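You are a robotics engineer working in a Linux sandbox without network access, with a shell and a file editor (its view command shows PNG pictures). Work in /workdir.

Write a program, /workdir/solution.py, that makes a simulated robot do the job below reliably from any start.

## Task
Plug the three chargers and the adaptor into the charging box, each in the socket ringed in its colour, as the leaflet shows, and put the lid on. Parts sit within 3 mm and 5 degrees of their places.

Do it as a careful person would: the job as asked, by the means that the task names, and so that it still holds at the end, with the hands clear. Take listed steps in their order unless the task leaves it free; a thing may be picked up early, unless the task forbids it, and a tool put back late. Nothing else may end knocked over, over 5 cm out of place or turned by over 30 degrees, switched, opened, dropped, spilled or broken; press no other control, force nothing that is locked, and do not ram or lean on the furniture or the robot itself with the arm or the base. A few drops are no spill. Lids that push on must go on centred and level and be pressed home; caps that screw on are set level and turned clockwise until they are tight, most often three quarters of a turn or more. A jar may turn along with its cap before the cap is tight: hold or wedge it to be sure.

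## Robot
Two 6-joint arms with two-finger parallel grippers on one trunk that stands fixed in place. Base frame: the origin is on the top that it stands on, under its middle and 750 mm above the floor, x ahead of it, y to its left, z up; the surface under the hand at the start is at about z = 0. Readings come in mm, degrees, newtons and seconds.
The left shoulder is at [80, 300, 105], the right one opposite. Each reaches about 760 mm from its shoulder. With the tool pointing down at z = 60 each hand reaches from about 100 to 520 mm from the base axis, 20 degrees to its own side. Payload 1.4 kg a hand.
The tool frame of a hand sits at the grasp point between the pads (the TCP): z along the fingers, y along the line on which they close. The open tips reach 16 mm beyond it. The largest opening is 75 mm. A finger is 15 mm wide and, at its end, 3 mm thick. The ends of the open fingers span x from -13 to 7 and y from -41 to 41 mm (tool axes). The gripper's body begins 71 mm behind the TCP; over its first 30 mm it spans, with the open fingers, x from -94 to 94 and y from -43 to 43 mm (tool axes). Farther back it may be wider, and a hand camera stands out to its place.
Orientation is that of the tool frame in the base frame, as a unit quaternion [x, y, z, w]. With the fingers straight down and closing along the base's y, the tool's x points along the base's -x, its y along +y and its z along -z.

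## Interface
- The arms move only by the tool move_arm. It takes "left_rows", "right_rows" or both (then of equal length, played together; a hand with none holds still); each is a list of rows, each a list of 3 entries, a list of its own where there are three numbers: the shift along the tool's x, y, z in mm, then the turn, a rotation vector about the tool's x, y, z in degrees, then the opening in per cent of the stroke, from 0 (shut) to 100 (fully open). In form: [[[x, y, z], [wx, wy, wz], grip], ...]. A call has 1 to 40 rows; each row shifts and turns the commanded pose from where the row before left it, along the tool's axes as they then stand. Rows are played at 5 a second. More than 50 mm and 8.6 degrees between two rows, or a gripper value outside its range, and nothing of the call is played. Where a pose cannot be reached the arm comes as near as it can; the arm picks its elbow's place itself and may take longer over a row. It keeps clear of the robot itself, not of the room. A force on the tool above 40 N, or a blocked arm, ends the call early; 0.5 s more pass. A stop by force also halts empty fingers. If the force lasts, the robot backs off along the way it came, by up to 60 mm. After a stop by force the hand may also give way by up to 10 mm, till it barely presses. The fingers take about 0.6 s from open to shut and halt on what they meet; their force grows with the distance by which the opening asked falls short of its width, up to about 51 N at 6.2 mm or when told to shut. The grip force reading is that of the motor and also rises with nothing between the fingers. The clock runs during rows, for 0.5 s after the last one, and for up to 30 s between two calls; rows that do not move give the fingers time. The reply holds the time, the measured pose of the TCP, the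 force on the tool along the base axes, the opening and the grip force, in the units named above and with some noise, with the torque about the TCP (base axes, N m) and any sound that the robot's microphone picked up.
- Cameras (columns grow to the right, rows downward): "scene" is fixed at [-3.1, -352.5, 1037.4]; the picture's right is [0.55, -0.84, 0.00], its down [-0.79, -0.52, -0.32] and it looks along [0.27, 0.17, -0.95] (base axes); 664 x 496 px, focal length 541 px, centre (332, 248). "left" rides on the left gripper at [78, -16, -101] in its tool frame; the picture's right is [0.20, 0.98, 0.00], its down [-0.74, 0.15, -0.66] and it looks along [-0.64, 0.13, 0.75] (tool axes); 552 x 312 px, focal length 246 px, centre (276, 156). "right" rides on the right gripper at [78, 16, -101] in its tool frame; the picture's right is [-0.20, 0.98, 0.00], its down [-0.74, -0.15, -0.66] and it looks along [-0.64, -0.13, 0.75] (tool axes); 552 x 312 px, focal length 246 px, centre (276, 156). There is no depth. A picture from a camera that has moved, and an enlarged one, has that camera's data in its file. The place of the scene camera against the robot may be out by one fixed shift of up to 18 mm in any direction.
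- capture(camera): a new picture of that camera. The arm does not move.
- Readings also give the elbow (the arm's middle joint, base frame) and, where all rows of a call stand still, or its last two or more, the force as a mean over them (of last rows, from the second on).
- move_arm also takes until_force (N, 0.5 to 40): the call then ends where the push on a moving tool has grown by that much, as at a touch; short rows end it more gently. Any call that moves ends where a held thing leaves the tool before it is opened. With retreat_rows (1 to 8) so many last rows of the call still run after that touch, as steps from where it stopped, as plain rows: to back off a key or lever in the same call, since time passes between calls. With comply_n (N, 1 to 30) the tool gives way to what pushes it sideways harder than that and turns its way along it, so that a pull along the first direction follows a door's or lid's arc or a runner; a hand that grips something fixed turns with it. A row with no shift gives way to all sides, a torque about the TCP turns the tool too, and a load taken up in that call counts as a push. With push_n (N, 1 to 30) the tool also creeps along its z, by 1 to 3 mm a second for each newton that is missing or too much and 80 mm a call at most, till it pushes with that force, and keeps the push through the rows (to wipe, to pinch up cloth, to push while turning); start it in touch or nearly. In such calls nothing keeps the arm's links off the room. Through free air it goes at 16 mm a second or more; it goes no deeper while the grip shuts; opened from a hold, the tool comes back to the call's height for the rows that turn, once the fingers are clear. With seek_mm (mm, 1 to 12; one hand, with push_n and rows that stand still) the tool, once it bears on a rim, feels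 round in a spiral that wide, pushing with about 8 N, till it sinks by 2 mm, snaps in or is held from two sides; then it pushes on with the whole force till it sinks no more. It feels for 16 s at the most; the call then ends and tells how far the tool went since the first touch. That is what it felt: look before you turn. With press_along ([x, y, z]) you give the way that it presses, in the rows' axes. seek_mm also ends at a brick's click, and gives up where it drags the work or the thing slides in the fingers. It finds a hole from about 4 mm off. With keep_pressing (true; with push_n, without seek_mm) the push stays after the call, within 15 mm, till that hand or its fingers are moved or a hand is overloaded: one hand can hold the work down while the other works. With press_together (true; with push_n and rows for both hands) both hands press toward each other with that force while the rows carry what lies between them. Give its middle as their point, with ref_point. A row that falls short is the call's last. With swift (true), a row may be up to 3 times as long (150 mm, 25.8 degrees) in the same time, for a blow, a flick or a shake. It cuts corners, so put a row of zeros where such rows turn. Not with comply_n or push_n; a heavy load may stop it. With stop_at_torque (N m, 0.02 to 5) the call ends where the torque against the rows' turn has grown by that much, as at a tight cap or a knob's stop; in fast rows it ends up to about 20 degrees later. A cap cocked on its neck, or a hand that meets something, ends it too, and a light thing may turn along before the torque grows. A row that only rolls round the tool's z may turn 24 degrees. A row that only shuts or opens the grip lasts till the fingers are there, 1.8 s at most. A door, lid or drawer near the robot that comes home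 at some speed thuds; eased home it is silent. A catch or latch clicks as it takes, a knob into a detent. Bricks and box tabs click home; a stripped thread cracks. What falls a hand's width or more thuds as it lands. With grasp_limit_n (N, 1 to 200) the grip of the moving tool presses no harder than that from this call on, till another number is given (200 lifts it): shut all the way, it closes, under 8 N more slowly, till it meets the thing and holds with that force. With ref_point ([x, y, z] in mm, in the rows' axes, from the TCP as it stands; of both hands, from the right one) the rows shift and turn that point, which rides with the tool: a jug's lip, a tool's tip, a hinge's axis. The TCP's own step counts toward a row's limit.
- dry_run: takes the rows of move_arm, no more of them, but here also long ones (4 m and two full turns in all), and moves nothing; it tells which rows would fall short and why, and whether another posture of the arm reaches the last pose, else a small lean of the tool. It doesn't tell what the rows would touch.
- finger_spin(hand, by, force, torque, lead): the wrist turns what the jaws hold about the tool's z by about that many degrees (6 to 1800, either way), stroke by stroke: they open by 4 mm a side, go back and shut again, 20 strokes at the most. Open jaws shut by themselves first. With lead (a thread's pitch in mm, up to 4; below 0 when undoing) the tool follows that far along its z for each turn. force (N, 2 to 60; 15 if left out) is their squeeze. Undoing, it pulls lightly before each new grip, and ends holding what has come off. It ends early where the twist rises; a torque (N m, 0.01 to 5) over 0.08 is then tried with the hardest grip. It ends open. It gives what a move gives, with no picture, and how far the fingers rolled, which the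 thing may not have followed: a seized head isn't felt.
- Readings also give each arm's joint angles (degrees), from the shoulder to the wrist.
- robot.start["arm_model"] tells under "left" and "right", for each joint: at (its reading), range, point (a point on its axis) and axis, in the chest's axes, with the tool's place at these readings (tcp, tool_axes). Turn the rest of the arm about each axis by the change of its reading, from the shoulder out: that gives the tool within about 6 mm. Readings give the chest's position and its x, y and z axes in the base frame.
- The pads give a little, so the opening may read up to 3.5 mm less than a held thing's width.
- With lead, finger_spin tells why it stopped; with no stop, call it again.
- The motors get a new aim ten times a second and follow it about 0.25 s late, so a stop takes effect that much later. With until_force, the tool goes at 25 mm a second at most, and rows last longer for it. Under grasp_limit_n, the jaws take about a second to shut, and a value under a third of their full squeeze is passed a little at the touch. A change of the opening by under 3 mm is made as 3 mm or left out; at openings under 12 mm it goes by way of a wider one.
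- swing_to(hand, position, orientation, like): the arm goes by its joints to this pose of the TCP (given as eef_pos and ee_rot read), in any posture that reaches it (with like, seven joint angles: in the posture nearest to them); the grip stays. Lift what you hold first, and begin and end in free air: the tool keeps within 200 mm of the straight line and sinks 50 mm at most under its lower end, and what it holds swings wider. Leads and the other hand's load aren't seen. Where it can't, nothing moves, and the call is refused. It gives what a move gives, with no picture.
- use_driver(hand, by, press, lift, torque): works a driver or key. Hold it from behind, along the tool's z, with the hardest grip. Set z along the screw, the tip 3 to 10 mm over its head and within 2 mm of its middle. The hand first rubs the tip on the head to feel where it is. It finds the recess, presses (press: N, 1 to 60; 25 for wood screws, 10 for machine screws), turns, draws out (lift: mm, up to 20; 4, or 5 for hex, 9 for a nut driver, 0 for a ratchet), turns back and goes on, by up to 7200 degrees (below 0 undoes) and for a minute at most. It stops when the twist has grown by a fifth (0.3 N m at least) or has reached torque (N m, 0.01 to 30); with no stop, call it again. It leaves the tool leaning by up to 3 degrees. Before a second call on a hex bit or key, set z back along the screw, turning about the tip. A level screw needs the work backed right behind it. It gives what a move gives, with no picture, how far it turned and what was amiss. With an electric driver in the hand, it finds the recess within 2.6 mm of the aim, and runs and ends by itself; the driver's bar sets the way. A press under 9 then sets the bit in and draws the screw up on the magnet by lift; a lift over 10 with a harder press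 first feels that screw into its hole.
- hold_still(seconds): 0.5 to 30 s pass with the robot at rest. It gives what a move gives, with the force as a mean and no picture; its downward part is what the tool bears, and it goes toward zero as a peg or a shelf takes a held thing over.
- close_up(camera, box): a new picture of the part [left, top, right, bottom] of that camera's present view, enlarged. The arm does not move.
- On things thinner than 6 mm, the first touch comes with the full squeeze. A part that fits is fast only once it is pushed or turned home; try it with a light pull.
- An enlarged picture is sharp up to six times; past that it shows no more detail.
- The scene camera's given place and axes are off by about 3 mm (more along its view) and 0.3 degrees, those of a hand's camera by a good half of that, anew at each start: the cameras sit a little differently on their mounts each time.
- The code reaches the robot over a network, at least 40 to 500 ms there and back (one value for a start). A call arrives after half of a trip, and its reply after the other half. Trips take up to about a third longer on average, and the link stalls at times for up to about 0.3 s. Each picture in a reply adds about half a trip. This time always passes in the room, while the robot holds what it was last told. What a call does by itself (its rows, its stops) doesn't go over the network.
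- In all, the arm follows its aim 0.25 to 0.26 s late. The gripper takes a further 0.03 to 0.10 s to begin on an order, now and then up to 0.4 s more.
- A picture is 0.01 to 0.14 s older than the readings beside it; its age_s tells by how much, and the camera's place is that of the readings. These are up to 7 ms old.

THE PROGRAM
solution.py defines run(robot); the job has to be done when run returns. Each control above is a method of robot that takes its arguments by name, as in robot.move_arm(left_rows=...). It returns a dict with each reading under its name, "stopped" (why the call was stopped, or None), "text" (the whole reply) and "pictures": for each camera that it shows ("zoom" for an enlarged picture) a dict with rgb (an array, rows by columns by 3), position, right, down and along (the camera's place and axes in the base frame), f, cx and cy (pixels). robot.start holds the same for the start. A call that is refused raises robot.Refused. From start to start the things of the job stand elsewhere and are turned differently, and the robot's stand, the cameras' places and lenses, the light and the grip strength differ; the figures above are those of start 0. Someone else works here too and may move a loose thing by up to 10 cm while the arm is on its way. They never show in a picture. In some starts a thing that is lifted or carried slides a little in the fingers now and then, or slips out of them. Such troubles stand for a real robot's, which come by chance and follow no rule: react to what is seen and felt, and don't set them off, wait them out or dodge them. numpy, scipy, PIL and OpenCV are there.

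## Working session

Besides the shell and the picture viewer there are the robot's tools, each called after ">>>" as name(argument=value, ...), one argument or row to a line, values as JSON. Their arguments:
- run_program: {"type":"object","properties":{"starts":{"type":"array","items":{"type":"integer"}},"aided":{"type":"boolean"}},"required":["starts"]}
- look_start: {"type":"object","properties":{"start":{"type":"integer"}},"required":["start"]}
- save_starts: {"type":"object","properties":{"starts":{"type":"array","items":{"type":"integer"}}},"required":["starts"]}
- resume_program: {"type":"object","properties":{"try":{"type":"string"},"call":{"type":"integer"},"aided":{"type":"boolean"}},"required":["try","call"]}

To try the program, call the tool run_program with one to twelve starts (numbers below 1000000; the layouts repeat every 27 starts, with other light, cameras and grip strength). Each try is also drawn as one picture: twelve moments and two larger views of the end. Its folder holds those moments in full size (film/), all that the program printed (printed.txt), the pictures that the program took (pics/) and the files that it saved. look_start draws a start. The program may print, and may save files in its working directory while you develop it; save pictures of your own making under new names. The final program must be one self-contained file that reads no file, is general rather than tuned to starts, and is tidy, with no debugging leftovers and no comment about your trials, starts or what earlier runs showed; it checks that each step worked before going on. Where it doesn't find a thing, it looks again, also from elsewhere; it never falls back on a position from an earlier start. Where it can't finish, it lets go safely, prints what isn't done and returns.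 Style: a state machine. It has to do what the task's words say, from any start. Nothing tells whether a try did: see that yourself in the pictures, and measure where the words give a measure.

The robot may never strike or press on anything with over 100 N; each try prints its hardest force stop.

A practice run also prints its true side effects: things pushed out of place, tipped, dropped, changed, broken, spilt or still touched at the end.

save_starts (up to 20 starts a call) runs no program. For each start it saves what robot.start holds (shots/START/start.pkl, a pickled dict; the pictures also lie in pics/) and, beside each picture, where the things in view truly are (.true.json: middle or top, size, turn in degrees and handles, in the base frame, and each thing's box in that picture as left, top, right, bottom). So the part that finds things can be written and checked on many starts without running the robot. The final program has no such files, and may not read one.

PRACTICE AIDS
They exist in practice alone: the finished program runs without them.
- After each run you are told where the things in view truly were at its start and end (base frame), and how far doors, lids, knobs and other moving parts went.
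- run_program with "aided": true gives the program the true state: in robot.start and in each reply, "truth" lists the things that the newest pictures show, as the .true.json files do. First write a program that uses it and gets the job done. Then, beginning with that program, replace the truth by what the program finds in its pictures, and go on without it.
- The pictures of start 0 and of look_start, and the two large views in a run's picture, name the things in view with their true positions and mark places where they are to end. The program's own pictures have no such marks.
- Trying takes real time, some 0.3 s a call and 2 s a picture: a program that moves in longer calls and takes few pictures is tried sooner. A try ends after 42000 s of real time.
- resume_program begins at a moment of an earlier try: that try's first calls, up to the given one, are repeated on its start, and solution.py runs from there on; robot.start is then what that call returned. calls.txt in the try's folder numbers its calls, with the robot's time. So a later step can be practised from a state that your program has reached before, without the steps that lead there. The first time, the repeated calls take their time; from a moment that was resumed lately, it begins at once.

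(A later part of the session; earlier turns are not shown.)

```bash
cd /workdir && cat src/70_job.py
```

```text
# ---------------------------------------------------------------- the job

class Job:
    """The state machine: each state is a method that returns the next state."""

    PATIENCE = 20  # setbacks with one part before the job is given up
    HOLD_PATIENCE = 4  # setbacks with one hold before the part is put back and taken anew

    def __init__(self, robot):
        self.link = Link(robot)
        self.arms = {side: Arm(self.link, side) for side in BASES}
        self.world = World(self.arms)
        self.eyes = Eyes(self.link, self.world)
        self.waiting = self.world.plugs + [self.world.lid]
        self.arm = self.grasp = self.station = self.seat = self.plan = self.inspected_by = None
        self.unseen = self.lost_at = self.attempt = None
        self.setbacks = self.setbacks_before_hold = self.inspections = 0
        self.box_sighted = False
        self.last_resorts = [self.put_back, self.lay_down, self.report]

    @property
    def part(self):
        return self.waiting[0]

    # ------------------------------------------------------------ moves

    def move(self, arm, q):
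        if joint_margin(q) < 0:
            raise Setback(f"the {arm.side} arm cannot reach its aim")
        arm.go(route(self.world, arm, q))

    def park(self, arm):
        if np.abs(arm.joints() - arm.home).max() > 0.1:
            self.move(arm, arm.home)

    def travel(self, arm, q):
        """Move an arm through free air, with the other one out of its way."""
        for other in self.arms.values():
            if other is not arm:
                self.park(other)
        self.move(arm, q)

    def look_at(self, arm, targets, distances, near=None, clutter=CLUTTER, anew=False):
        """Bring the hand's camera over some points; anew, it keeps away from where it is."""
        q, costs = viewpoints(self.world, arm, targets, distances, clutter)
        if not len(q):
            raise Setback(f"the {arm.side} arm finds no place to look from")
        costs += 0.5 * np.linalg.norm(q - (arm.joints() if near is None else near), axis=1)
        costs += self.world.chance.normal(0, 0.08 * self.setbacks, len(q))  # another try gets another view
        eyes = (arm.tool(q) @ arm.mount() - arm.tool() @ arm.mount())[:, :3, 3]
        self.travel(arm, q[np.argmin(costs + 5 * anew * (np.linalg.norm(eyes, axis=1) < 90))])
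        if self.world.table.ends_unseen(targets):
            self.world.table.note(self.eyes.view(arm.side), self.eyes.others(None))

    def lift(self, arm, height):
        """Raise the tool straight up."""
        arm.go(in_rows(raised(self.world, arm, arm.joints(), arm.tool()[2, 3] + height)))

    def hand_for(self, where, above=0.0):
        """The tool's pose that puts what it holds some height above a pose."""
        return shift(z=above) @ where @ inverse(self.arm.in_hand)

    def hover(self, tool, height, least=30):
        """Bring the tool over a pose, as high as asked if its joints allow; returns how high."""
        height = self.arm.headroom(tool, height, least)
        self.travel(self.arm, self.arm.solve(shift(z=height) @ tool))
        return height

    def commit(self, tool):
        """Settle on the next pose of the tool, unless the robot would not go there."""
        if self.arm.allows([self.arm.solve(tool)]).all():
            self.attempt = tool
            return True
        self.world.shunned.append((self.arm, tool, np.inf))
        return False

    def let_go(self, spare, height):
        arm = self.arm
        arm.relax()
        arm.held.pose = arm.tool() @ arm.in_hand
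        arm.set_opening(self.grasp.opening(spare))
        arm.held = self.attempt = None
        self.lift(arm, height)

    # ------------------------------------------------------------ looking round

    def missing(self):
        world = self.world
        needed = [world.box, world.lid] + [world.holder] * bool(world.plugs) + world.plugs[::-1]
        return [thing for thing in needed if thing.pose is None][:1 if world.box.pose is None else None]

    def lose(self, thing, what):
        self.lost_at, self.attempt, self.box_sighted = thing.centre(), None, False
        thing.last_pose = thing.pose if thing.merit > Eyes.SURE else thing.last_pose
        thing.pose, thing.hunches, thing.merit = None, [], 0.0
        raise Setback(f"the {thing.name} part {what}")

    def found(self, thing, fit, where):
        """Take over a thing's new pose, unless another plug fits better there; returns whether it was taken."""
        rivals = [other for other in self.world.things([thing]) if isinstance(other, Plug) and isinstance(thing, Plug)
                  and np.linalg.norm(other.centre() - carry(where, thing.middle)) < 26]
        if any(other.merit > fit.merit for other in rivals):
            return False
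        for other in rivals:
            other.pose, other.merit = None, 0.0
        before = thing.last_pose if thing.pose is None else thing.pose
        if isinstance(thing, Plug) and not thing.symmetric:
            if fit.pins()[0] > 20:
                thing.trust = 0.6
            elif before is not None:  # with its pins hidden, it stays the way round that it was
                where = min((where, where @ thing.end_for_end), key=lambda option: gap(option, before)[1])
        thing.pose, thing.merit = where, max(thing.merit, fit.merit)
        if thing.first_pose is None:
            thing.first_pose = where
        return True

    def look_round(self, camera):
        """Search one view for all that is missing; returns the view and the cells that it shows bare."""
        world, view = self.world, self.eyes.view(camera)

        def find(things):
            for thing in things:
                if thing in self.missing() and (fit := self.eyes.search(camera, view, thing, self.lost_at is not None)):
                    self.found(thing, fit, self.eyes.grounded(fit))

        find([world.box, world.lid, world.holder])
        bare = world.table.note(view, self.eyes.others(None))
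        find(world.plugs[::-1])
        return view, bare

    def begin(self):
        self.eyes.register()
        self.look_round("scene")
        return self.survey

    def survey(self):
        """Look for what is missing with the scene camera, past the arms in several places."""
        self.unseen = np.ones(GRID.shape[:2], bool)
        for yaws in ((50, -20), (-25, 40), (90, 85)):
            for arm, yaw in zip(self.arms.values(), yaws):
                self.move(arm, arm.upright(yaw))
            self.unseen &= ~self.look_round("scene")[1]
            if not self.missing():
                return self.choose
        return self.sweep if self.world.box.pose is None else self.scout

    def sweep(self):
        """Look for the box with the hands' cameras, from high over the table."""
        box, distances = self.world.box, (270, 320, 370)
        for y in range(-450, 451, 150):
            arm, targets = self.arms["left" if y >= 0 else "right"], np.array([(260, y, STRIP_TOP)])
            if len(viewpoints(self.world, arm, targets, distances, BOX_HEIGHT)[0]):
                self.look_at(arm, targets, distances, clutter=BOX_HEIGHT)
                if fit := self.eyes.search(arm.side, self.eyes.view(arm.side), box):
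                    self.found(box, fit, self.eyes.grounded(fit))
                    return self.survey
        raise Setback("the box is not to be seen")

    def scout(self):
        """Look with the hands' cameras where something was glimpsed, or no view has shown bare wood."""
        world = self.world
        near = world.box.centre() if self.lost_at is None else self.lost_at
        reach = np.min([np.linalg.norm(GRID - base, axis=-1) for base in BASES.values()], 0)
        worth = (reach < 640) * (GRID[..., 0] > 0) * np.exp(-(np.linalg.norm(GRID - near, axis=-1) / 320) ** 2)
        for block in world.solids():
            worth[block.distance(GRID + (0, 0, 8)) < 22] *= 0.0 if self.lost_at is None else 0.5
        visited = np.zeros(worth.shape, bool)
        for round_ in range(16):
            if not self.missing():
                return self.choose
            wanted = ndimage.binary_opening(self.unseen & world.table.within, iterations=2)
            promise = ndimage.gaussian_filter(wanted * worth, 40 / CELL)
            for merit, *place in [hunch for thing in self.missing() for hunch in thing.hunches] * (round_ % 3 < 2):
                promise[np.linalg.norm(GRID[..., :2] - place, axis=-1) < CELL] = 1 + merit
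            spot = GRID.reshape(-1, 3)[np.where(visited, 0, promise).argmax()]
            around = np.linalg.norm(GRID - spot, axis=-1)
            visited |= around < 50
            self.unseen &= around > 35
            self.scout_at(GRID[(around < 35) | ((around < 70) & wanted)][::23] + (0, 0, 38))
        if self.missing():
            for thing in self.missing():
                thing.not_at, thing.hunches = [], []
            raise Setback("not found: " + ", ".join(thing.name for thing in self.missing()))
        return self.choose

    def scout_at(self, targets):
        """Search one view of some points, with the nearer arm that can look there."""
        for arm in sorted(self.arms.values(), key=lambda arm: np.linalg.norm(targets.mean(0) - BASES[arm.side])):
            if len(viewpoints(self.world, arm, targets, (240, 300), 60)[0]):
                self.calibrate(arm)
                self.look_at(arm, targets, (240, 300), clutter=60)
                view, bare = self.look_round(arm.side)
                seen = in_sight(view, 20) & (np.linalg.norm(GRID - view.eye, axis=-1) < 380)
                for wall in self.world.box.solids()[:4]:
                    seen[seen] &= ~wall.hides(view.eye, GRID[seen] + (0, 0, 20), 0.0)
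                self.unseen &= ~bare & ~ndimage.binary_erosion(seen, iterations=5)
                return

    def calibrate(self, arm):
        """Learn the arm's errors from views of the box in very different postures."""
        box = self.world.box
        rings = carry(box.pose, [(0, y, STRIP_TOP) for y in SOCKETS.values()])
        tried = []
        while len(arm.sightings) < 6:
            q, costs = viewpoints(self.world, arm, rings, (190, 230, 280, 340))
            if len(tried) - len(arm.sightings) == 4 or not len(q):
                arm.forget()
                self.lose(box, f"is not made out by the {arm.side} hand's camera")
            apart = [np.linalg.norm((q - seen) * (1.5, 1.5, 1.5, 1, 1.5, 0.6), axis=1) for seen in tried]
            novelty = np.min(apart, 0) if tried else 0
            tried.append(q[np.argmin(0.5 * costs - novelty + 0.1 * np.linalg.norm(q - arm.joints(), axis=1))])
            self.travel(arm, tried[-1])
            fit = self.eyes.fit(arm.side, self.eyes.view(arm.side), box, box.pose, 0.1, 0.1).scatter(4000).polish()
            if fit.merit > Eyes.PLAUSIBLE:
                arm.calibrate(box.pose @ inverse(fit.pose) @ fit.view.pose)

    def refine(self, thing, shifts, turns, near=None):
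        """Bring a thing's pose up to date in the hand's camera; returns whether it was made out."""
        fit = self.eyes.track(self.arm.side, thing, (shifts, shifts, 0.3), (0.3, 0.3, turns), near)
        if fit.made_out():
            thing.pose = fit.pose
        return fit.made_out()

    def measure_box(self, view):
        """Bring the box's pose up to date from a hand camera's view, which may show only a part of it."""
        box = self.world.box
        for shifts, turns, needed in ((1.5, 0.4, 0.5), (8, 2, 0.6)):
            fit = self.eyes.fit(self.arm.side, view, box, box.pose, (shifts, shifts, 0.1), (0.1, 0.1, turns))
            weight, strength = fit.scatter(int(600 * shifts)).polish().edges()
            if strength > needed or (weight < 15 and shifts < 2):
                box.pose = fit.pose
                return
        self.lose(box, "is not where it was")

    def follow(self, thing, shifts, turns, near=None):
        if not self.refine(thing, shifts, turns, near):
            self.lose(thing, "is not where it was")

    # ------------------------------------------------------------ taking a part

    def cheapest(self, choice, holding=False):
        """The cheapest choice among plans for the part, made with no more effort and daring than it takes."""
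        best = (np.inf,)
        for with_table, leeway, askew, called_for in Regrasps.EFFORTS:
            if best[0] + 1.5 * holding >= called_for and not (holding and askew):
                plan = Regrasps(self.world, self.part, with_table, leeway, askew)
                if (option := choice(plan))[0] <= best[0]:
                    best, self.plan = option, plan
        return best

    def choose(self):
        """Plan the way of the next part, and pick the arm that takes it."""
        if not self.waiting:
            return self.finish
        if self.missing():
            return self.survey
        if self.arm and self.arm.held:
            return self.bring if self.setbacks - self.setbacks_before_hold < self.HOLD_PATIENCE else self.put_back
        if self.inspected_by and (seat := self.world.socket_under(self.part)) is not None:
            self.seat = inverse(self.world.box.pose) @ seat
            return self.press_top
        bias = (0, 1, 100)[min(self.inspections, 2)] if self.inspected_by else 0
        cost, self.arm, self.grasp = self.cheapest(lambda plan: plan.first_grasp(self.inspected_by, bias))
        if not np.isfinite(cost) and self.inspected_by:
            self.part.not_at += [self.part.centre()] * bool(self.part.merit < Eyes.SURE)
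            self.lose(self.part, "cannot be taken where it lies")
        if not np.isfinite(cost):
            self.arm = min(self.arms.values(), key=lambda arm: np.linalg.norm(self.part.centre() - BASES[arm.side]))
            self.grasp = None
        if self.inspected_by is not self.arm:
            return self.inspect
        if not self.commit(self.part.pose @ self.grasp.frame):
            return self.choose
        return self.sight_box if self.part is self.world.lid else self.take

    def inspect(self):
        """Look at the part from close by, from a second place if the first tells too little."""
        arm, part = self.arm, self.part
        self.calibrate(arm)
        arm.set_opening(STROKE)
        near = self.grasp and arm.solve(part.pose @ self.grasp.frame)
        for anew in (False, True):
            if (self.inspect_lid if part is self.world.lid else self.inspect_plug)(near, anew):
                self.inspections = self.inspections + 1 if self.inspected_by else 1
                self.inspected_by = arm
                self.count_setback(f"neither arm can take the {part.name} part", self.inspections > 2)
                return self.choose
        part.not_at.append(part.centre())
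        self.lose(part, "is not where it was")

    def inspect_lid(self, near, anew):
        lid = self.part
        self.look_at(self.arm, lid.solids()[1].corners()[1::2], (240, 290), near, anew=anew)
        if lid.pose[2, 3] > BOX_HEIGHT / 2:
< truncated lines 295-347 >
... arm.held, part.merit, self.setbacks_before_hold = part, 1.0, self.setbacks
        self.lift(arm, 35)
        self.check_hold()
        return self.bring

    def check_hold(self, view=None):
        """Make sure that the arm still holds its part, and measure how; returns whether it has slid."""
        arm = self.arm
        part, before = arm.held, arm.in_hand
        if arm.width() < self.grasp.width - 7:
            arm.held, part.pose = None, arm.tool() @ before
            self.lose(part, "has slipped out")
        if self.grasp.slack:
            return False
        if view is None:
            corners = part.corners(arm.tool() @ before)
            view = self.eyes.view(arm.side, np.vstack([corners + 10, corners - 10]))
        fit = self.eyes.held(arm, view, 1.0, 0.6)
        for shifts, turns, good_enough in ((5, 8, Eyes.SURE), (13, 12, Eyes.PLAUSIBLE)):
            if fit.merit < good_enough or np.abs(fit.scores).max() > 2.5:
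                wider = self.eyes.held(arm, view, shifts, turns)
                if wider.merit > fit.merit + 0.06 and wider.made_out() and arm.may_have_slid(wider.pose):
                    fit, arm.gripped = wider, inverse(arm.tool()) @ wider.pose
        if fit.made_out():
            arm.in_hand = inverse(arm.tool()) @ fit.pose
            if isinstance(part, Plug) and not part.symmetric:
                self.weigh_ends(self.eyes.sign_of_pins(fit))
        distance, angle = gap(before, arm.in_hand)
        return distance > 4 or angle > 5

    def weigh_ends(self, sign):
        """Add to or take from the trust in which way round the held plug is."""
        arm, plug = self.arm, self.arm.held
        plug.trust = min(plug.trust + sign, 0.8)
        if plug.trust < -0.1:
            plug.trust = -plug.trust
            plug.pose, arm.as_taken, arm.gripped, arm.in_hand = (
                where @ plug.end_for_end for where in (plug.pose, arm.as_taken, arm.gripped, arm.in_hand))

    # ------------------------------------------------------------ putting it down

    def bring(self):
        """Choose where the held part goes next."""
        grasp = Grasp(inverse(self.arm.in_hand), self.grasp.width, slack=self.grasp.slack)
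        may_end = self.part is not self.world.lid or self.box_sighted
        cost, self.station = self.cheapest(lambda plan: plan.next_station(self.arm, grasp, may_end), holding=True)
        if not np.isfinite(cost):
            self.count_setback(f"there is no place to take the {self.part.name} part to")
            self.station = Station("holder" if self.world.in_holder(self.part) else "table", self.part.pose)
        if not self.commit(self.hand_for(self.station.pose)):
            return self.bring
        self.seat = inverse(self.world.box.pose) @ self.station.pose
        return {"socket": self.insert, "rim": self.cover}.get(self.station.kind, self.set_down)

    def set_down(self):
        """Stand the held plug in the holder's slot, or lay the held part on the table."""
        arm, part, holder, where = self.arm, self.part, self.world.holder, self.station.pose
        in_holder = self.station.kind == "holder"
        if in_holder:
            place = inverse(holder.pose) @ where
            spot = carry(where, list(itertools.product((-25, 25), (-12, 12), (1,))))
            self.look_at(arm, spot, (180, 210, 250), arm.solve(self.hand_for(where)))
            self.follow(holder, 6, 1.5)
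            where = holder.pose @ place
        self.hover(self.hand_for(where), PIN_LENGTH + 14)
        if self.check_hold():
            return self.bring
        if in_holder:
            self.refine(holder, 1, 0.3, where[:3, 3])
            where = self.feel_for_slot(holder.pose @ place)
        else:
            arm.settle(self.hand_for(where, 20 + self.grasp.slack), 1.5, 2)
        arm.line(self.hand_for(where, -5), 2.5, until_force=8)
        if self.height_over(where) > (9 if in_holder else 13 + self.grasp.slack):
            raise Setback(f"the {part.name} part met something on its way down")
        self.let_go(4.5, 45)
        part.pose = where
        self.count_setback(f"the {part.name} part gets no nearer to its place", 0.5)
        return self.choose

    def height_over(self, where):
        return (self.arm.tool() @ self.arm.in_hand - where)[2, 3]

    def feel_for_slot(self, where):
        """Dip the pins lightly, a little to either side if they meet a rail; returns the pose that they enter."""
        for aside in (0, 3.5, -3.5, 7, -7):
            tried = where @ shift(y=aside)
            self.arm.settle(self.hand_for(tried, PIN_LENGTH + 5), 0.8)
            for height in (PIN_LENGTH - 4, 7):  # the first step takes up the joints' friction
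                if self.arm.line(self.hand_for(tried, height), 2.5, until_force=6):
                    break
            if self.height_over(tried) < PIN_LENGTH - 6:
                return tried
            self.arm.relax()
            self.lift(self.arm, 12)
            if self.check_hold():
                break
        raise Setback(f"the {self.part.name} plug does not find the holder's slot")

    def aim(self, seat):
        """Measure the held plug and the box in one picture; returns the plug's height over its seat."""
        arm, box = self.arm, self.world.box
        body = arm.held.solids(arm.tool() @ arm.in_hand)[0]
        around = np.vstack([body.corners(), carry(box.pose @ seat, Block((-75, -35, 0), (75, 35, 0)).corners())])
        view = self.eyes.view(arm.side, around)
        self.check_hold(view)
        self.measure_box(view)
        return (inverse(box.pose @ seat) @ arm.tool() @ arm.in_hand)[2, 3]

    def insert(self):
        """Bring the pins into their holes by sight."""
        arm, box = self.arm, self.world.box
        seat, before = self.seat, arm.in_hand
        top = self.hover(self.hand_for(box.pose @ seat), PIN_LENGTH + 55)
        self.aim(seat)
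        if gap(before, arm.in_hand)[1] > 5:
            return self.bring
        arm.settle(self.hand_for(box.pose @ seat, top - 3), 1.5, 2)
        arm.settle(self.hand_for(box.pose @ seat, min(top - 3, PIN_LENGTH + 22)), 1.0, 2, 8)
        heights = (12, 6, 2)
        for aside in ((0, 0), (0, 0), (0, 1.5), (0, -1.5), (1.5, 0), (-1.5, 0)):
            for height in heights:
                self.aim(seat)
                arm.settle(self.hand_for(box.pose @ seat @ shift(*aside), PIN_LENGTH + height), 0.8, 3, 5)
            self.link.sounds = ""
            arm.line(self.hand_for(box.pose @ seat @ shift(*aside)), 3, until_force=10)
            if self.aim(seat) < PIN_LENGTH - 3:
                return self.push_home
            self.lift(arm, 18)
            heights = (6, 2)
        if not self.part.symmetric:
            self.weigh_ends(-0.5)
        raise Setback(f"the {self.part.name} plug does not find its holes")

    def bear_down(self, point, hardest):
        """Push straight down with a point of the tool, ever harder or till something snaps in; then ease off."""
        arm = self.arm
        rest, lead, force = arm.aimed, push_lead(arm.joints(), point), 0.0
        forces = np.linspace(0, 1.7 * hardest, 24)
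        most = forces[np.cumprod(arm.allows(rest + forces[1:, None] * lead)).sum()]
        while "snap" not in self.link.sounds and arm.push() < hardest - 2 and force < most:
            force = min(force + min(8, 1.2 * (hardest - arm.push())), most)
            if arm.steer(rest + force * lead, 4):
                return
        arm.steer(rest, 6)

    def push_home(self):
        """Push the plug till it snaps in; one that wedges in the grip is left to be pressed from above."""
        try:
            self.bear_down(self.arm.in_hand[:3, 3], 32)
        finally:
            self.let_go(2.5, 45)
        return self.check_plug

    def check_plug(self):
        """See that the plug stands in its socket, all the way down."""
        plug, box = self.part, self.world.box
        plug.pose = box.pose @ self.seat
        snapped = "snap" in self.link.sounds
        fit = self.eyes.track(self.arm.side, plug, (0.5, 0.5, 4 if snapped else 8), 1.0)
        proud = (fit.pose - plug.pose)[2, 3]
        if fit.edges()[1] < 0.5:
            self.lose(plug, "is not in its socket")
        if proud > (4.0 if snapped else 1.5):
            plug.pose = shift(z=proud) @ plug.pose
            return self.press_top
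        self.world.plugged_in(plug, self.seat)
        return self.next_part

    def press_top(self):
        """Press a plug that stands proud of its socket home with the shut fingers."""
        plug, seat = self.part, self.world.box.pose @ self.seat
        self.count_setback(f"the {plug.name} plug does not go home")
        presses = top_presses(plug)
        costs = {arm: grasp_costs(self.world, arm, plug, [Station("top", seat)], presses)[0] + 3 * (arm is not self.arm)
                 for arm in self.arms.values()}
        arm = self.arm = min(costs, key=lambda arm: costs[arm].min())
        if not np.isfinite(costs[arm].min()):
            raise Setback(f"the top of the {plug.name} plug is out of reach")
        frame = presses[costs[arm].argmin()].frame
        self.calibrate(arm)
        self.hover(plug.pose @ frame, 40)
        self.attempt = seat @ frame
        self.follow(plug, 2, 1)
        arm.set_opening(0)
        arm.settle(shift(z=10) @ plug.pose @ frame, 1.0, 3, 8)
        self.link.sounds = ""
        arm.line(shift(z=-8) @ plug.pose @ frame, 3, until_force=8)
        self.bear_down((0, 0, FINGER_TIP), 36)
        arm.relax()
        self.lift(arm, 45)
        arm.set_opening(STROKE)
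        self.refine(self.world.box, 1.5, 0.4)
        return self.check_plug

    def rock(self, reach):
        """Slide the lid to and fro over the rim under a light push, so that its lip can drop in."""
        arm = self.arm
        lead = 8 * push_lead(arm.joints(), arm.in_hand[:3, 3])
        ways = [(0, 0), (0, 1), (0, -1), (0, 0), (1, 0), (-1, 0), (0, 0)]
        shifts = np.array([pose(None, self.station.pose[:3, :2] @ way * reach) for way in ways])
        corners = arm.solve(shifts @ arm.tool(arm.aimed)) + lead
        corners = [arm.aimed, *corners[arm.allows(corners)], arm.aimed]
        arm.play(np.vstack([np.linspace(a, b, 6)[1:] for a, b in zip(corners[:-1], corners[1:])]))

    def lid_miss(self, where):
        """How far a pose of the lid lies beside its seat, and how high its highest corner is over it."""
        plate = self.world.lid.blocks[0].corners()
        misses = carry(where, plate) - carry(self.station.pose, plate)
        return np.linalg.norm(misses.mean(0)[:2]), misses[:, 2].mean(), misses[:, 2].max()

    def cover(self):
        """Lower the lid onto the box, work its lip inside the rim and press it home."""
        arm, where = self.arm, self.station.pose
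        self.link.sounds = ""
        top = self.hover(self.hand_for(where), 45, 18)
        if self.check_hold():
            return self.bring
        for reach in (5, 7, 9):
            arm.settle(self.hand_for(where, min(top, 25)), 1.5, 2, 8)
            self.check_hold()
            arm.settle(self.hand_for(where, LID_LIP + 5), 0.6, 4, 5)
            arm.line(self.hand_for(where, 2), 3, until_force=10)
            arm.line(self.hand_for(where, 0), 3, until_force=10)
            self.rock(reach)
            aside, height, _ = self.lid_miss(arm.tool() @ arm.in_hand)
            if aside < 4 and height < 1.5:
                break
            if reach < 9:
                self.lift(arm, 20)
        self.bear_down(arm.in_hand[:3, 3], 20)
        self.let_go(8, 30)
        return self.check_lid

    def check_lid(self):
        """See that the lid lies on the box, centred and level."""
        lid = self.part
        fit = self.eyes.track(self.arm.side, lid, (2, 2, 2.5), (1.5, 0.8, 0.8))
        self.box_sighted = False
        if not fit.made_out():
            self.lose(lid, "is not on the box")
        lid.pose = fit.pose
        aside, _, highest = self.lid_miss(lid.pose)
        if aside > 4.5 or highest > 3.8:
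            raise Setback("the lid does not lie flat on the box")
        return self.next_part

    def next_part(self):
        self.waiting.pop(0)
        self.world.shunned, self.setbacks = [], 0
        return self.choose

    # ------------------------------------------------------------ setbacks and the end

    def count_setback(self, what, weight=1.0):
        """Count a try that is made again without a new beginning."""
        self.setbacks += weight
        if self.setbacks >= self.PATIENCE:
            raise Setback(what)

    def recover(self, setback):
        """The state that follows a setback."""
        self.inspected_by = None
        if isinstance(setback, Blocked):
            self.world.table.keep_off = min(self.world.table.keep_off + 15, 60)
        if self.setbacks < self.PATIENCE:
            self.setbacks += 1
            return self.withdraw
        print(f"Giving up: {setback}.")
        return self.last_resorts.pop(0)

    def withdraw(self):
        """Get the hands clear of whatever they were at."""
        for arm in self.arms.values():
            arm.relax()
            if arm.held is None and arm.opening == 0:
                arm.set_opening(arm.width() + 9)
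            self.lift(arm, max(0, 130 - arm.tool()[2, 3]))
            if arm.held is not None:
                self.check_hold()
        if self.attempt is not None:
            self.world.shunned.append((self.arm, self.attempt, 1.5))
        self.attempt = None
        return self.choose

    def put_back(self):
        """Return what is in the hand to where it was taken."""
        arm = self.arm
        self.withdraw()
        if arm and arm.held:
            self.setbacks_before_hold = self.setbacks
            arm.gripped = arm.in_hand = arm.as_taken
            self.hover(self.hand_for(arm.held.pose), 50)
            arm.settle(self.hand_for(arm.held.pose, 32), 1.5, 2)
        return self.lay_down

    def lay_down(self):
        """Lower what is in the hand onto whatever lies under it, and let go."""
        arm = self.arm
        if arm and arm.held:
            lowest = arm.held.corners(arm.tool() @ arm.in_hand)[:, 2].min()
            goal = shift(z=-lowest - 5) @ arm.tool()
            for force in (6, 4):  # the first stop may be due to the joints' friction
                arm.line(goal, 4, until_force=force)
            self.let_go(4.5, 60)
        return self.choose if self.setbacks < self.PATIENCE else self.finish

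    def finish(self):
        for arm in self.arms.values():
            self.park(arm)
        return self.report

    def report(self):
        if self.waiting:
            print("Not done: " + ", ".join(f"the {part.name} part" for part in self.waiting) + ".")
        return None


def run(robot):
    job = Job(robot)
    state = job.begin
    while state:
        try:
            state = state()
        except Setback as setback:
            state = job.recover(setback)
```

```bash
cd /workdir && sed -n 290,352p src/70_job.py
```

```text
    def inspect_lid(self, near, anew):
        lid = self.part
        self.look_at(self.arm, lid.solids()[1].corners()[1::2], (240, 290), near, anew=anew)
        if lid.pose[2, 3] > BOX_HEIGHT / 2:
            lid.pose = self.eyes.track(self.arm.side, lid, 6, 3).pose
        return self.refine(lid, 6, 2)

    def inspect_plug(self, near, anew):
        arm, plug, holder = self.arm, self.part, self.world.holder
        corners = plug.solids()[0].corners()
        tips = carry(plug.pose, [(s * PIN_SPACING / 2, 0, 3 - PIN_LENGTH) for s in (-1, 1)])
        self.look_at(arm, np.vstack([corners[np.argsort(corners[:, 2])[4:]], tips]), (160, 190, 230), near, 10, anew)
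        if min(block.distance(plug.centre()) for block in holder.solids()) < 70:
            self.refine(holder, 5, 1.5, plug.centre())
        needed = Eyes.LIKELY if plug.merit > Eyes.SURE else max(Eyes.LIKELY, Eyes.SURE - 0.02 - 0.01 * self.setbacks)
        fit = self.eyes.identify(arm.side, plug, plug.centre(), odd_poses=True)
        if fit.merit < needed:
            fit = self.eyes.search(arm.side, self.eyes.view(arm.side), plug, odd_poses=True)
        return fit is not None and fit.merit >= needed and self.found(plug, fit, fit.pose)

    def sight_box(self):
        """The lid will hide the box: measure it beforehand, from the posture that puts the lid on."""
        _, station = self.plan.next_station(self.arm, self.grasp)
        box = self.world.box
        if station.final and not self.world.over_box(self.part.centre()):
            tool = station.pose @ self.grasp.frame
            tool = shift(z=self.arm.headroom(tool, 25, 15)) @ tool
            self.travel(self.arm, raised(self.world, self.arm, self.arm.solve(tool), tool[2, 3] + 20)[-1])
            self.arm.settle(tool, 1.5, 2, 8)
            self.measure_box(self.eyes.view(self.arm.side, box.corners()))
            self.box_sighted = True
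        return self.take

    def take(self):
        arm, part, grasp = self.arm, self.part, self.grasp
        self.inspected_by = None
        tool = part.pose @ grasp.frame
        room = self.world.room(arm, arm.solve(tool), grasp.opening(4.5), [part])[0][0]
        arm.set_opening(grasp.opening(np.clip(2 + room / 2, 3.5, 10)))
        clear = part.corners()[:, 2].max() - carry(tool, (0, 0, FINGER_TIP))[2]
        height = self.hover(tool, max(25, clear + 14))
        for _ in range(3):
            self.follow(part, 2, 2)
            arm.settle(shift(z=min(height, clear + 7)) @ part.pose @ grasp.frame, 1.0, 4, 6)
            goal = shift(z=1.5) @ part.pose @ grasp.frame
            if arm.sink(goal):
                break
            arm.line(shift(z=height) @ goal, 8)
        else:
            raise Setback(f"the fingers met something at the {part.name} part")
        self.refine(part, 1, 1)
        arm.settle(part.pose @ grasp.frame, 1.2, 2)
        arm.as_taken = arm.gripped = arm.in_hand = inverse(grasp.squared(inverse(part.pose) @ arm.tool()))
        arm.set_opening(0)
        if not -5 < arm.width() - grasp.width < 2.5 + grasp.slack:
            raise Setback(f"the fingers did not close on the {part.name} part")
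        arm.held, part.merit, self.setbacks_before_hold = part, 1.0, self.setbacks
        self.lift(arm, 35)
        self.check_hold()
        return self.bring

    def check_hold(self, view=None):
```

```bash
cd /workdir && cat src/60_planning.py
```

```text
# ---------------------------------------------------------------- free space

# The arms' feet and shoulders, and the scene camera's pole.
FIXTURES = make_feet().blocks + [Post(pose(None, base), 48, 140) for base in BASES.values()] + [
    Post(np.eye(4), 51, 55), Post(np.eye(4), 35, 105), Block((-300, -24, 0), (20, 24, 900))]
CLUTTER = 35.0  # the height of things that are no part of the job


class World:
    """What is known of the table, and how much room an arm has over it."""

    def __init__(self, arms):
        self.arms = arms
        self.box, self.holder, self.lid = make_box(), make_holder(), make_lid()
        self.plugs = make_plugs()
        self.table = TableMap()
        self.chance = np.random.default_rng(0)
        self.shunned = []  # arms, poses of their tools that have not worked, and what these cost from now on

    def things(self, without=()):
        return [thing for thing in [self.box, self.holder, self.lid] + self.plugs
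                if thing.pose is not None and thing not in without
                and all(thing is not arm.held for arm in self.arms.values())]

    def solids(self, without=()):
        blocks = [block for thing in self.things(without) for block in thing.solids()]
        if self.box.pose is not None:
            cord = self.box.pose @ standing(55, -108, -30)
            blocks += [Block((0, -12, 0), (length, 12, height), frame=cord) for length, height in ((45, 20), (300, 6))]
        return blocks + FIXTURES

    def over_box(self, point):
        return self.box.pose is not None and bool((np.abs(carry(inverse(self.box.pose), point)[:2]) < (50, 125)).all())

    def floors(self, plug, point):
        """The heights at which a plug may lie near a point: once it has been lost, also on top of things."""
        heights = {0.0}
        for thing in self.things(self.plugs) if plug.last_pose is not None else ():
            for block in thing.blocks:
                top = block.corners()[:, 2].max()
                if min(top, *block.half[:2]) > 8 and block.at(thing.pose).distance(np.r_[point[:2], top]) < 22:
                    heights.add(top)
        return heights

    def astray(self, thing, place):
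        """How far a place lies from the box, the holder and where a thing was last."""
        poses = [where for where in (self.box.pose, self.holder.pose, thing.last_pose) if where is not None]
        return min((np.linalg.norm(where[:2, 3] - place) for where in poses), default=0.0)

    def in_holder(self, thing):
        return isinstance(thing, Plug) and thing.face() == "bottom" and not self.over_box(thing.centre())

    def seats(self, thing):
        """The poses in which a plug or the lid may end."""
        if thing is self.lid:
            return [self.box.pose @ standing(0, 0, yaw, BOX_HEIGHT - LID_LIP) for yaw in (90, -90)]
        yaws = (90, -90) if thing.symmetric else (90,)
        return [self.box.pose @ standing(0, SOCKETS[thing.name], yaw, STRIP_TOP) for yaw in yaws]

    def socket_under(self, thing):
        """The seat of a plug whose pins already stand in their holes, or None."""
        for seat in self.seats(thing) if isinstance(thing, Plug) else ():
            step = offset(seat, thing.pose)
            if np.linalg.norm(step[:2]) < 5 and step[2] < PIN_LENGTH - 3 and gap(seat, thing.pose)[1] < 10:
                return seat
        return None

    def plugged_in(self, plug, seat):
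        """From now on the plug is part of the box."""
        self.box.blocks.append(plug.blocks[0].at(seat))
        self.plugs.remove(plug)

    def distance(self, points, radii, solids):
        """Room (n) that rows of balls (n, m, 3) have from the solids, the leaflet and the walls."""
        room = (self.table.room(points) - radii).min(1)
        low, high = (points - radii[:, None]).min(1), (points + radii[:, None]).max(1)
        for block in solids:
            corners = block.corners()
            near = ((low < corners.max(0) + 40) & (high > corners.min(0) - 40)).all(1)
            if near.any():
                room[near] = np.minimum(room[near], (block.distance(points[near]) - radii).min(1))
        return np.minimum(room, 40.0)

    def room_for(self, thing, where, without=()):
        """Room that a thing would have in a pose."""
        points = carry(where, thing.surface())[None]
        return self.distance(points, np.zeros(points.shape[1]), self.solids([thing, *without]))[0]

    def room(self, arm, q, opening, without=(), load=None):
        """Room from the things and height over the table at each of the joint readings q."""
        points, radii = arm.balls(q, opening)
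        points, radii = points[:, :-len(LINK_BALLS[0])], radii[:-len(LINK_BALLS[0])]
        room = leave_to_go(arm.side, np.atleast_2d(q))
        if load is not None:
            points = np.concatenate([points, carry(arm.tool(np.atleast_2d(q)), load)], 1)
            radii = np.r_[radii, np.zeros(len(load))]
        for other in self.arms.values():
            if other is not arm:
                centres, sizes = other.balls(other.home, STROKE)
                for centre, size in zip(centres[0, sizes > 20], sizes[sizes > 20]):
                    apart = np.linalg.norm(points[:, radii > 15] - centre, axis=-1)
                    room = np.minimum(room, (apart - radii[radii > 15] - size - 25).min(1))
        room = np.minimum(room, self.distance(points, radii, self.solids(without)))
        return room, (points[..., 2] - radii).min(1)


def raised(world, arm, q, height):
    """Joint readings that lift the tool straight up; it leans and drifts only where it must."""
    ways = np.array(sorted(itertools.product((0, 4, 9, 15), (0, -8, 8), np.arange(-6, 12, 1.5)), key=np.linalg.norm))
    path = [q]
    while (tool := arm.tool(path[-1]))[2, 3] < height - 1:
        outward, rise = spin(2, path[-1][0])[:3, :3], min(15, height - tool[2, 3])
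        steps = [np.r_[outward @ (out, aside, rise), outward @ (0, -math.radians(lean), 0)]
                 for out, aside, lean in ways]
        options = arm.solve(np.array([nudged(tool, step) for step in steps]))
        fine = arm.margin(options) >= min(2.5, arm.margin(path[-1]))
        options = options[fine]
        if len(options) and not fine[0]:
            room = world.room(arm, np.vstack([path[-1], options]), arm.width(), load=arm.load())[0]
            options = options[room[1:] > min(room[0] - 1, 6)]
        if not len(options):
            break
        path.append(options[0])
    return path


def route(world, arm, goal, wanted=20.0):
    """Rows to the joint readings `goal` along the lowest path with room to spare."""
    start, load, opening = arm.joints(), arm.load(), arm.width()

    def drawn_in(q, posture):
        return np.r_[q[0], np.radians(posture), q[4:]]

    def candidates():
        yield [start, goal]
        climbs = [np.array(raised(world, arm, q, 240)) for q in (start, goal)]
        ends = [[list(climb[:1 + (arm.tool(climb)[:, 2, 3] < height - 7).sum()]) for climb in climbs]
                for height in (85, 115, 145, 185, 240)]
        for posture, (up, down) in itertools.product((None, (0, 8, 62), (-15, 10, 55), (-35, 25, 50)), ends):
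            yield up + ([drawn_in(q, posture) for q in (up[-1], down[-1])] if posture else []) + down[::-1]
        for up, down in ends * 60:
            via = up[-1] + world.chance.uniform(-0.2, 1.2, 6) * (down[-1] - up[-1]) + world.chance.normal(0, 0.2, 6)
            if best_spare < -7 and joint_margin(via) > 3:
                yield up + [via] + down[::-1]

    best, best_spare = None, -np.inf
    for corners in candidates():
        rows = in_rows(corners)
        fine = np.vstack([start, rows])
        fine = np.vstack([np.linspace(a, b, 4)[:-1] for a, b in zip(fine[:-1], fine[1:])])
        room = np.array(world.room(arm, fine, opening, load=load)) - [[0], [CLUTTER]]
        hand = carry(arm.tool(fine), [(0, 0, 0), (-96, 0, -75), (88, 0, -112)])[..., :2]
        near_ends = np.minimum(*[room[:, [end]] - 1.5 + 0.15 * np.linalg.norm(hand - hand[end], axis=-1).max(1)
                                 for end in (0, -1)])
        spare = (room - np.minimum(near_ends, wanted)).min()
        if spare >= 0:
            return rows
        if spare > best_spare and (room >= np.minimum(near_ends, 3)).all():
            best, best_spare = rows, spare
    if best is None:
        raise Setback(f"no free way for the {arm.side} arm")
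    return best


def viewpoints(world, arm, targets, distances, clutter=CLUTTER):
    """Joint readings from which the arm's camera sees the targets over its fingers, and their costs."""
    point, mount = targets.mean(0), arm.mount()
    ray = mount[:3, :3] @ unit((0, -0.3, 1))
    tools = np.array([pose(None, point) @ turn("z", yaw) @ turn("y", 180 + tilt) @ pose(None, -mount[:3, 3] - far * ray)
                      for yaw in range(0, 360, 15) for tilt in range(-30, 41, 10) for far in distances])
    q = arm.solve(tools)
    tools, q = tools[joint_margin(q) > 3], q[joint_margin(q) > 3]
    if not len(q):
        return q, np.zeros(0)
    room, height = world.room(arm, q, arm.width(), load=arm.load())
    room = np.minimum(room, height - clutter)
    eyes = (tools @ mount)[:, :3, 3]
    slant = np.degrees(np.arccos(unit(eyes - point)[:, 2]))
    blocks = world.solids()
    hidden = [np.any([block.hides(eye, targets, 0.5) for block in blocks], 0).mean() for eye in eyes]
    costs = (slant / 40) ** 2 + 4 * np.array(hidden) + 15 / np.maximum(room, 1)
    safe = room > (15 if arm.sightings else 35)
    return q[safe], costs[safe]


# ---------------------------------------------------------------- grasps and regrasps

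class Grasp:
    """The tool's pose in a thing's frame, with the width that the fingers close on.

    A grasp with slack lies askew to the faces and needs that much more width.
    """

    def __init__(self, frame, width, cost=0.0, slack=0.0):
        self.frame, self.width, self.cost, self.slack = frame, width, cost, slack

    def opening(self, spare):
        return min(STROKE, self.width + self.slack + 2 * spare)

    def squared(self, frame):
        """What becomes of a nearby tool pose when the fingers close and centre the thing."""
        closing = self.frame[:3, 1]
        along = unit(frame[:3, 2] - closing * (frame[:3, 2] @ closing))
        place = frame[:3, 3] + closing * ((self.frame[:3, 3] - frame[:3, 3]) @ closing)
        return pose(np.c_[np.cross(closing, along), closing, along], place)


def plug_grasps(plug, cramped):
    """Grasps across a plug's width or depth, from all round; where it is cramped, also by its edge."""
    grasps = []
    for axis, sign, angle in itertools.product((0, 1), (1, -1), range(-178, 180, 4)):
        closing, sideways = sign * np.eye(3)[axis], np.eye(3)[1 - axis]
        along = math.sin(math.radians(angle)) * sideways - math.cos(math.radians(angle)) * np.eye(3)[2]
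        across = np.cross(closing, along)
        middle = plug.middle if axis == 0 else plug.middle * (0.5, 1, 1)
        inside = plug.size / 2 - 5.0 - 6.5 * np.abs(across)
        places = [(10, 0, 0.0)] + [(3, 0, 0.2), (-1, 0, 0.6)] * (abs(angle) < 32)
        places += [(0, 0, 1.0), (2, -8, 1.5), (2, 8, 1.5)] * cramped
        for depth, aside, cost in places:
            tip = middle + np.clip(depth * along + aside * across, -inside, inside)
            frame = pose(np.c_[across, closing, along], tip - FINGER_TIP * along)
            grasps.append(Grasp(frame, plug.size[axis], cost))
    return grasps


def skewed(grasps):
    """Grasps that lean or turn off the faces: good only for moving a plug out of a tight place."""
    return [Grasp(grasp.frame @ shift(z=8) @ turn("x", lean) @ turn("z", yaw) @ shift(z=-8), grasp.width,
                  grasp.cost + 2, slack=(abs(lean) + abs(yaw)) / 3)
            for grasp in grasps for lean in (-20, -10, 0, 10, 20) for yaw in (-16, 0, 16) if lean or yaw]


def top_presses(plug):
    """Poses of the shut fingers on a plug's top, over its pins."""
    return [Grasp(shift(z=plug.size[2]) @ turn("z", yaw) @ turn("y", 180 + tilt) @ shift(z=-FINGER_TIP), 0.0)
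            for yaw in range(0, 360, 15) for tilt in range(-24, 25, 4)]


def lid_grasps():
    """Grasps across the middle of the lid's handle."""
    tip = shift(z=LID_TOP + 6)
    return [Grasp(tip @ turn("z", yaw) @ turn("y", 180 + tilt) @ shift(z=-FINGER_TIP), HANDLE_WIDTH)
            for yaw in (0, 180) for tilt in range(-36, 37, 4)]


class Station:
    """A pose in which a thing can rest: on the table, in the holder, in its socket or on the box's rim."""

    # The tool's tilt there, above 0 with the camera up; "top" is a plug in its socket, pressed from above.
    TILTS = {"table": (-63, 52), "holder": (-63, 52), "socket": (-31, 3), "top": (-25, 25), "rim": (-37, 37)}
    PUSHES = {"socket": 42.0, "top": 42.0, "rim": 28.0}  # N, as commanded

    def __init__(self, kind, where, cost=0.0):
        self.kind, self.pose, self.cost = kind, where, cost
        self.final = kind in self.PUSHES


def grasp_costs(world, arm, thing, stations, grasps, leeway=0.0, lowest=1.5):
    """How awkward each grasp is at each station; infinite where it cannot be made.

    Leeway (mm and degrees) is taken off the margins that are kept to the things and the joints' limits.
    The hand stays higher than `lowest` over the table.
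    """
    frames = np.array([grasp.frame for grasp in grasps])
    costs = np.full((len(stations), len(grasps)), np.inf)
    widths = np.array([grasp.opening(0) for grasp in grasps])
    square = np.array([not grasp.slack for grasp in grasps])
    batches = itertools.groupby(range(len(stations)), lambda i: (stations[i].kind, i * len(grasps) // 20000))
    for (kind, _), batch in batches:
        rows = np.array(list(batch))
        tools = np.array([stations[i].pose for i in rows])[:, None] @ frames
        tilt = np.degrees(np.arctan2(tools[..., 2, 0], -tools[..., 2, 2]))
        low, high = Station.TILTS[kind]
        level = np.abs(tools[..., 2, 1]) < 0.45
        i, j = np.nonzero(level & (tilt > low) & (tilt < high) & (square | (kind == "table")))
        if not len(i):
            continue
        tools, tilt = tools[i, j], tilt[i, j]
        q = arm.solve(tools)
        above = arm.solve(shift(z=20 if kind == "rim" else 35) @ tools)
        margin = np.minimum(joint_margin(q), arm.margin(above)) + leeway / 2
        for width in np.unique(widths):
            k = np.flatnonzero((margin > 3) & (widths[j] == width))
            if not len(k):
                continue
            opening = min(STROKE, width + (5 if kind == "socket" else 9))
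            room, height = world.room(arm, q[k], opening, without=[thing])
            room = room + leeway
            cost = 1 + 3 / np.maximum(room, 0.1) + 2 / (margin[k] - 2) + 1 / np.maximum(height + 1.5 - lowest, 0.1)
            if kind in Station.PUSHES:
                pressed = q[k] + Station.PUSHES[kind] * push_lead(q[k], (0, 0, 20))
                cost += np.clip((4 - arm.margin(pressed)) / 4, 0, 6)
            if kind == "socket":
                pins_abreast = np.abs(frames[j[k], 0, 1]) > 0.7
                pins_hidden = frames[j[k], 0, 0] * thing.middle[0] > 8
                cost += np.where(pins_abreast, ((tilt[k] + 14) / 14) ** 2, 1 + ((tilt[k] + 22) / 14) ** 2) + pins_hidden
            else:
                cost += (tilt[k] / (25 if kind in Station.PUSHES else 70)) ** 2
            for shunned_arm, tool, penalty in world.shunned:
                near = np.linalg.norm((tools[k] - tool)[:, :3] * (90, 90, 90, 1), axis=(1, 2)) < 22
                cost += np.where(near & (shunned_arm is arm), penalty, 0)
            costs[rows[i[k]], j[k]] = np.where((room > 1.0) & (height > lowest), cost, np.inf)
    return costs + [grasp.cost for grasp in grasps] + [[station.cost] for station in stations]


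class Regrasps:
    """The cheapest chain of grasps and stations that brings a plug or the lid to its seat."""

    # By way of the table, leeway, with skewed grasps, and the cost from which on that is called for.
    EFFORTS = ((False, 0.0, False, 0), (True, 0.0, False, 11), (True, 3.0, False, 19),
               (True, 1.5, True, 30), (True, 5.0, False, np.inf))

    def __init__(self, world, thing, with_table, leeway, askew):
        self.world, self.thing, self.arms, self.leeway = world, thing, list(world.arms.values()), leeway
        if thing is world.lid:
            self.grasps = lid_grasps()
            self.stations = [Station("rim", seat) for seat in world.seats(thing)]
        else:
            self.grasps = plug_grasps(thing, leeway > 0)
            self.stations = [Station("socket", seat) for seat in world.seats(thing)] + self.holder_stations()
            if askew:
                options, here = skewed(self.grasps[::3]), [Station("table", thing.pose)]
                costs = np.min([self.costs_for(arm, here, options)[0] for arm in self.arms], 0)
                self.grasps += [options[k] for k in np.argsort(costs)[:80]]
        self.stations += self.table_stations() if with_table else []
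        self.costs = np.hstack([self.costs_for(arm, self.stations, self.grasps) for arm in self.arms])
        self.remaining = np.array([0 if station.final else np.inf for station in self.stations])
        for _ in range(4):
            self.onward = (self.costs + self.remaining[:, None]).min(0)
            self.remaining = np.minimum(self.remaining, (self.costs + self.onward).min(1))

    def costs_for(self, arm, stations, grasps):
        return grasp_costs(self.world, arm, self.thing, stations, grasps, self.leeway)

    def holder_stations(self):
        holder, stations = self.world.holder, []
        if holder.pose is None:
            return []
        for x, yaw in itertools.product(range(-105, 106, 15), (0, 180)):
            where = holder.pose @ standing(x, 0, yaw, RAIL_TOP) @ shift(-self.thing.middle[0])
            if self.world.room_for(self.thing, where, [holder]) > 12:
                stations.append(Station("holder", where, abs(x) / 600))
        return stations

    def table_stations(self):
        """Free places on bare wood, near the way that the thing has to go."""
        world, thing = self.world, self.thing
        spots = world.table.bare_spots(60 if thing is world.lid else 40)
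        flat = np.c_[spots, np.full(len(spots), 15.0)][:, None]
        spots = spots[world.distance(flat, np.array([45.0]), world.solids([thing])) > 12]
        toward = world.box if thing is world.lid or world.holder.pose is None else world.holder
        detour = sum(np.linalg.norm(spots - end.pose[:2, 3], axis=1) for end in (thing, toward))
        chosen = []
        for k in np.argsort(detour):
            if len(chosen) < 16 and all(np.linalg.norm(spots[k] - spots[c]) > 65 for c in chosen):
                chosen.append(k)
        if thing is world.lid:
            rests = [standing(0, 0, yaw) for yaw in range(0, 360, 30)]
        else:
            faces = {"top": ("top", "back", "front"), "bottom": ("back", "front")}.get(thing.face(), (thing.face(),))
            rests = [thing.resting(face, 0, 0, yaw) for face in faces for yaw in range(0, 360, 30)]
        stations = [Station("table", shift(*spots[k]) @ rest, 0.5 + detour[k] / 1000) for k in chosen for rest in rests]
        if thing is world.lid:
            stations = [station for station in stations if world.room_for(thing, station.pose) > 15
                        and world.table.is_bare(carry(station.pose, thing.surface()))]
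            stations += [Station("table", thing.first_pose), Station("table", thing.first_pose @ turn("z", 180))]
        return stations

    def first_grasp(self, favourite=None, bias=0.0):
        """Cost, arm and grasp with which to take the thing from where it is."""
        here = [Station("table", self.thing.pose)]
        total = self.onward + np.hstack([self.costs_for(arm, here, self.grasps)[0] + bias * (arm is not favourite)
                                         for arm in self.arms])
        best = int(total.argmin())
        return total[best], self.arms[best // len(self.grasps)], self.grasps[best % len(self.grasps)]

    def next_station(self, arm, grasp, may_end=True):
        """Cost and station to which the arm best takes the thing that it holds with this grasp."""
        costs = grasp_costs(self.world, arm, self.thing, self.stations, [grasp], self.leeway, lowest=-6.0)
        total = costs[:, 0] + self.remaining
        total[[station.final and not may_end for station in self.stations]] = np.inf
        best = int(total.argmin())
        return total[best], self.stations[best]
```

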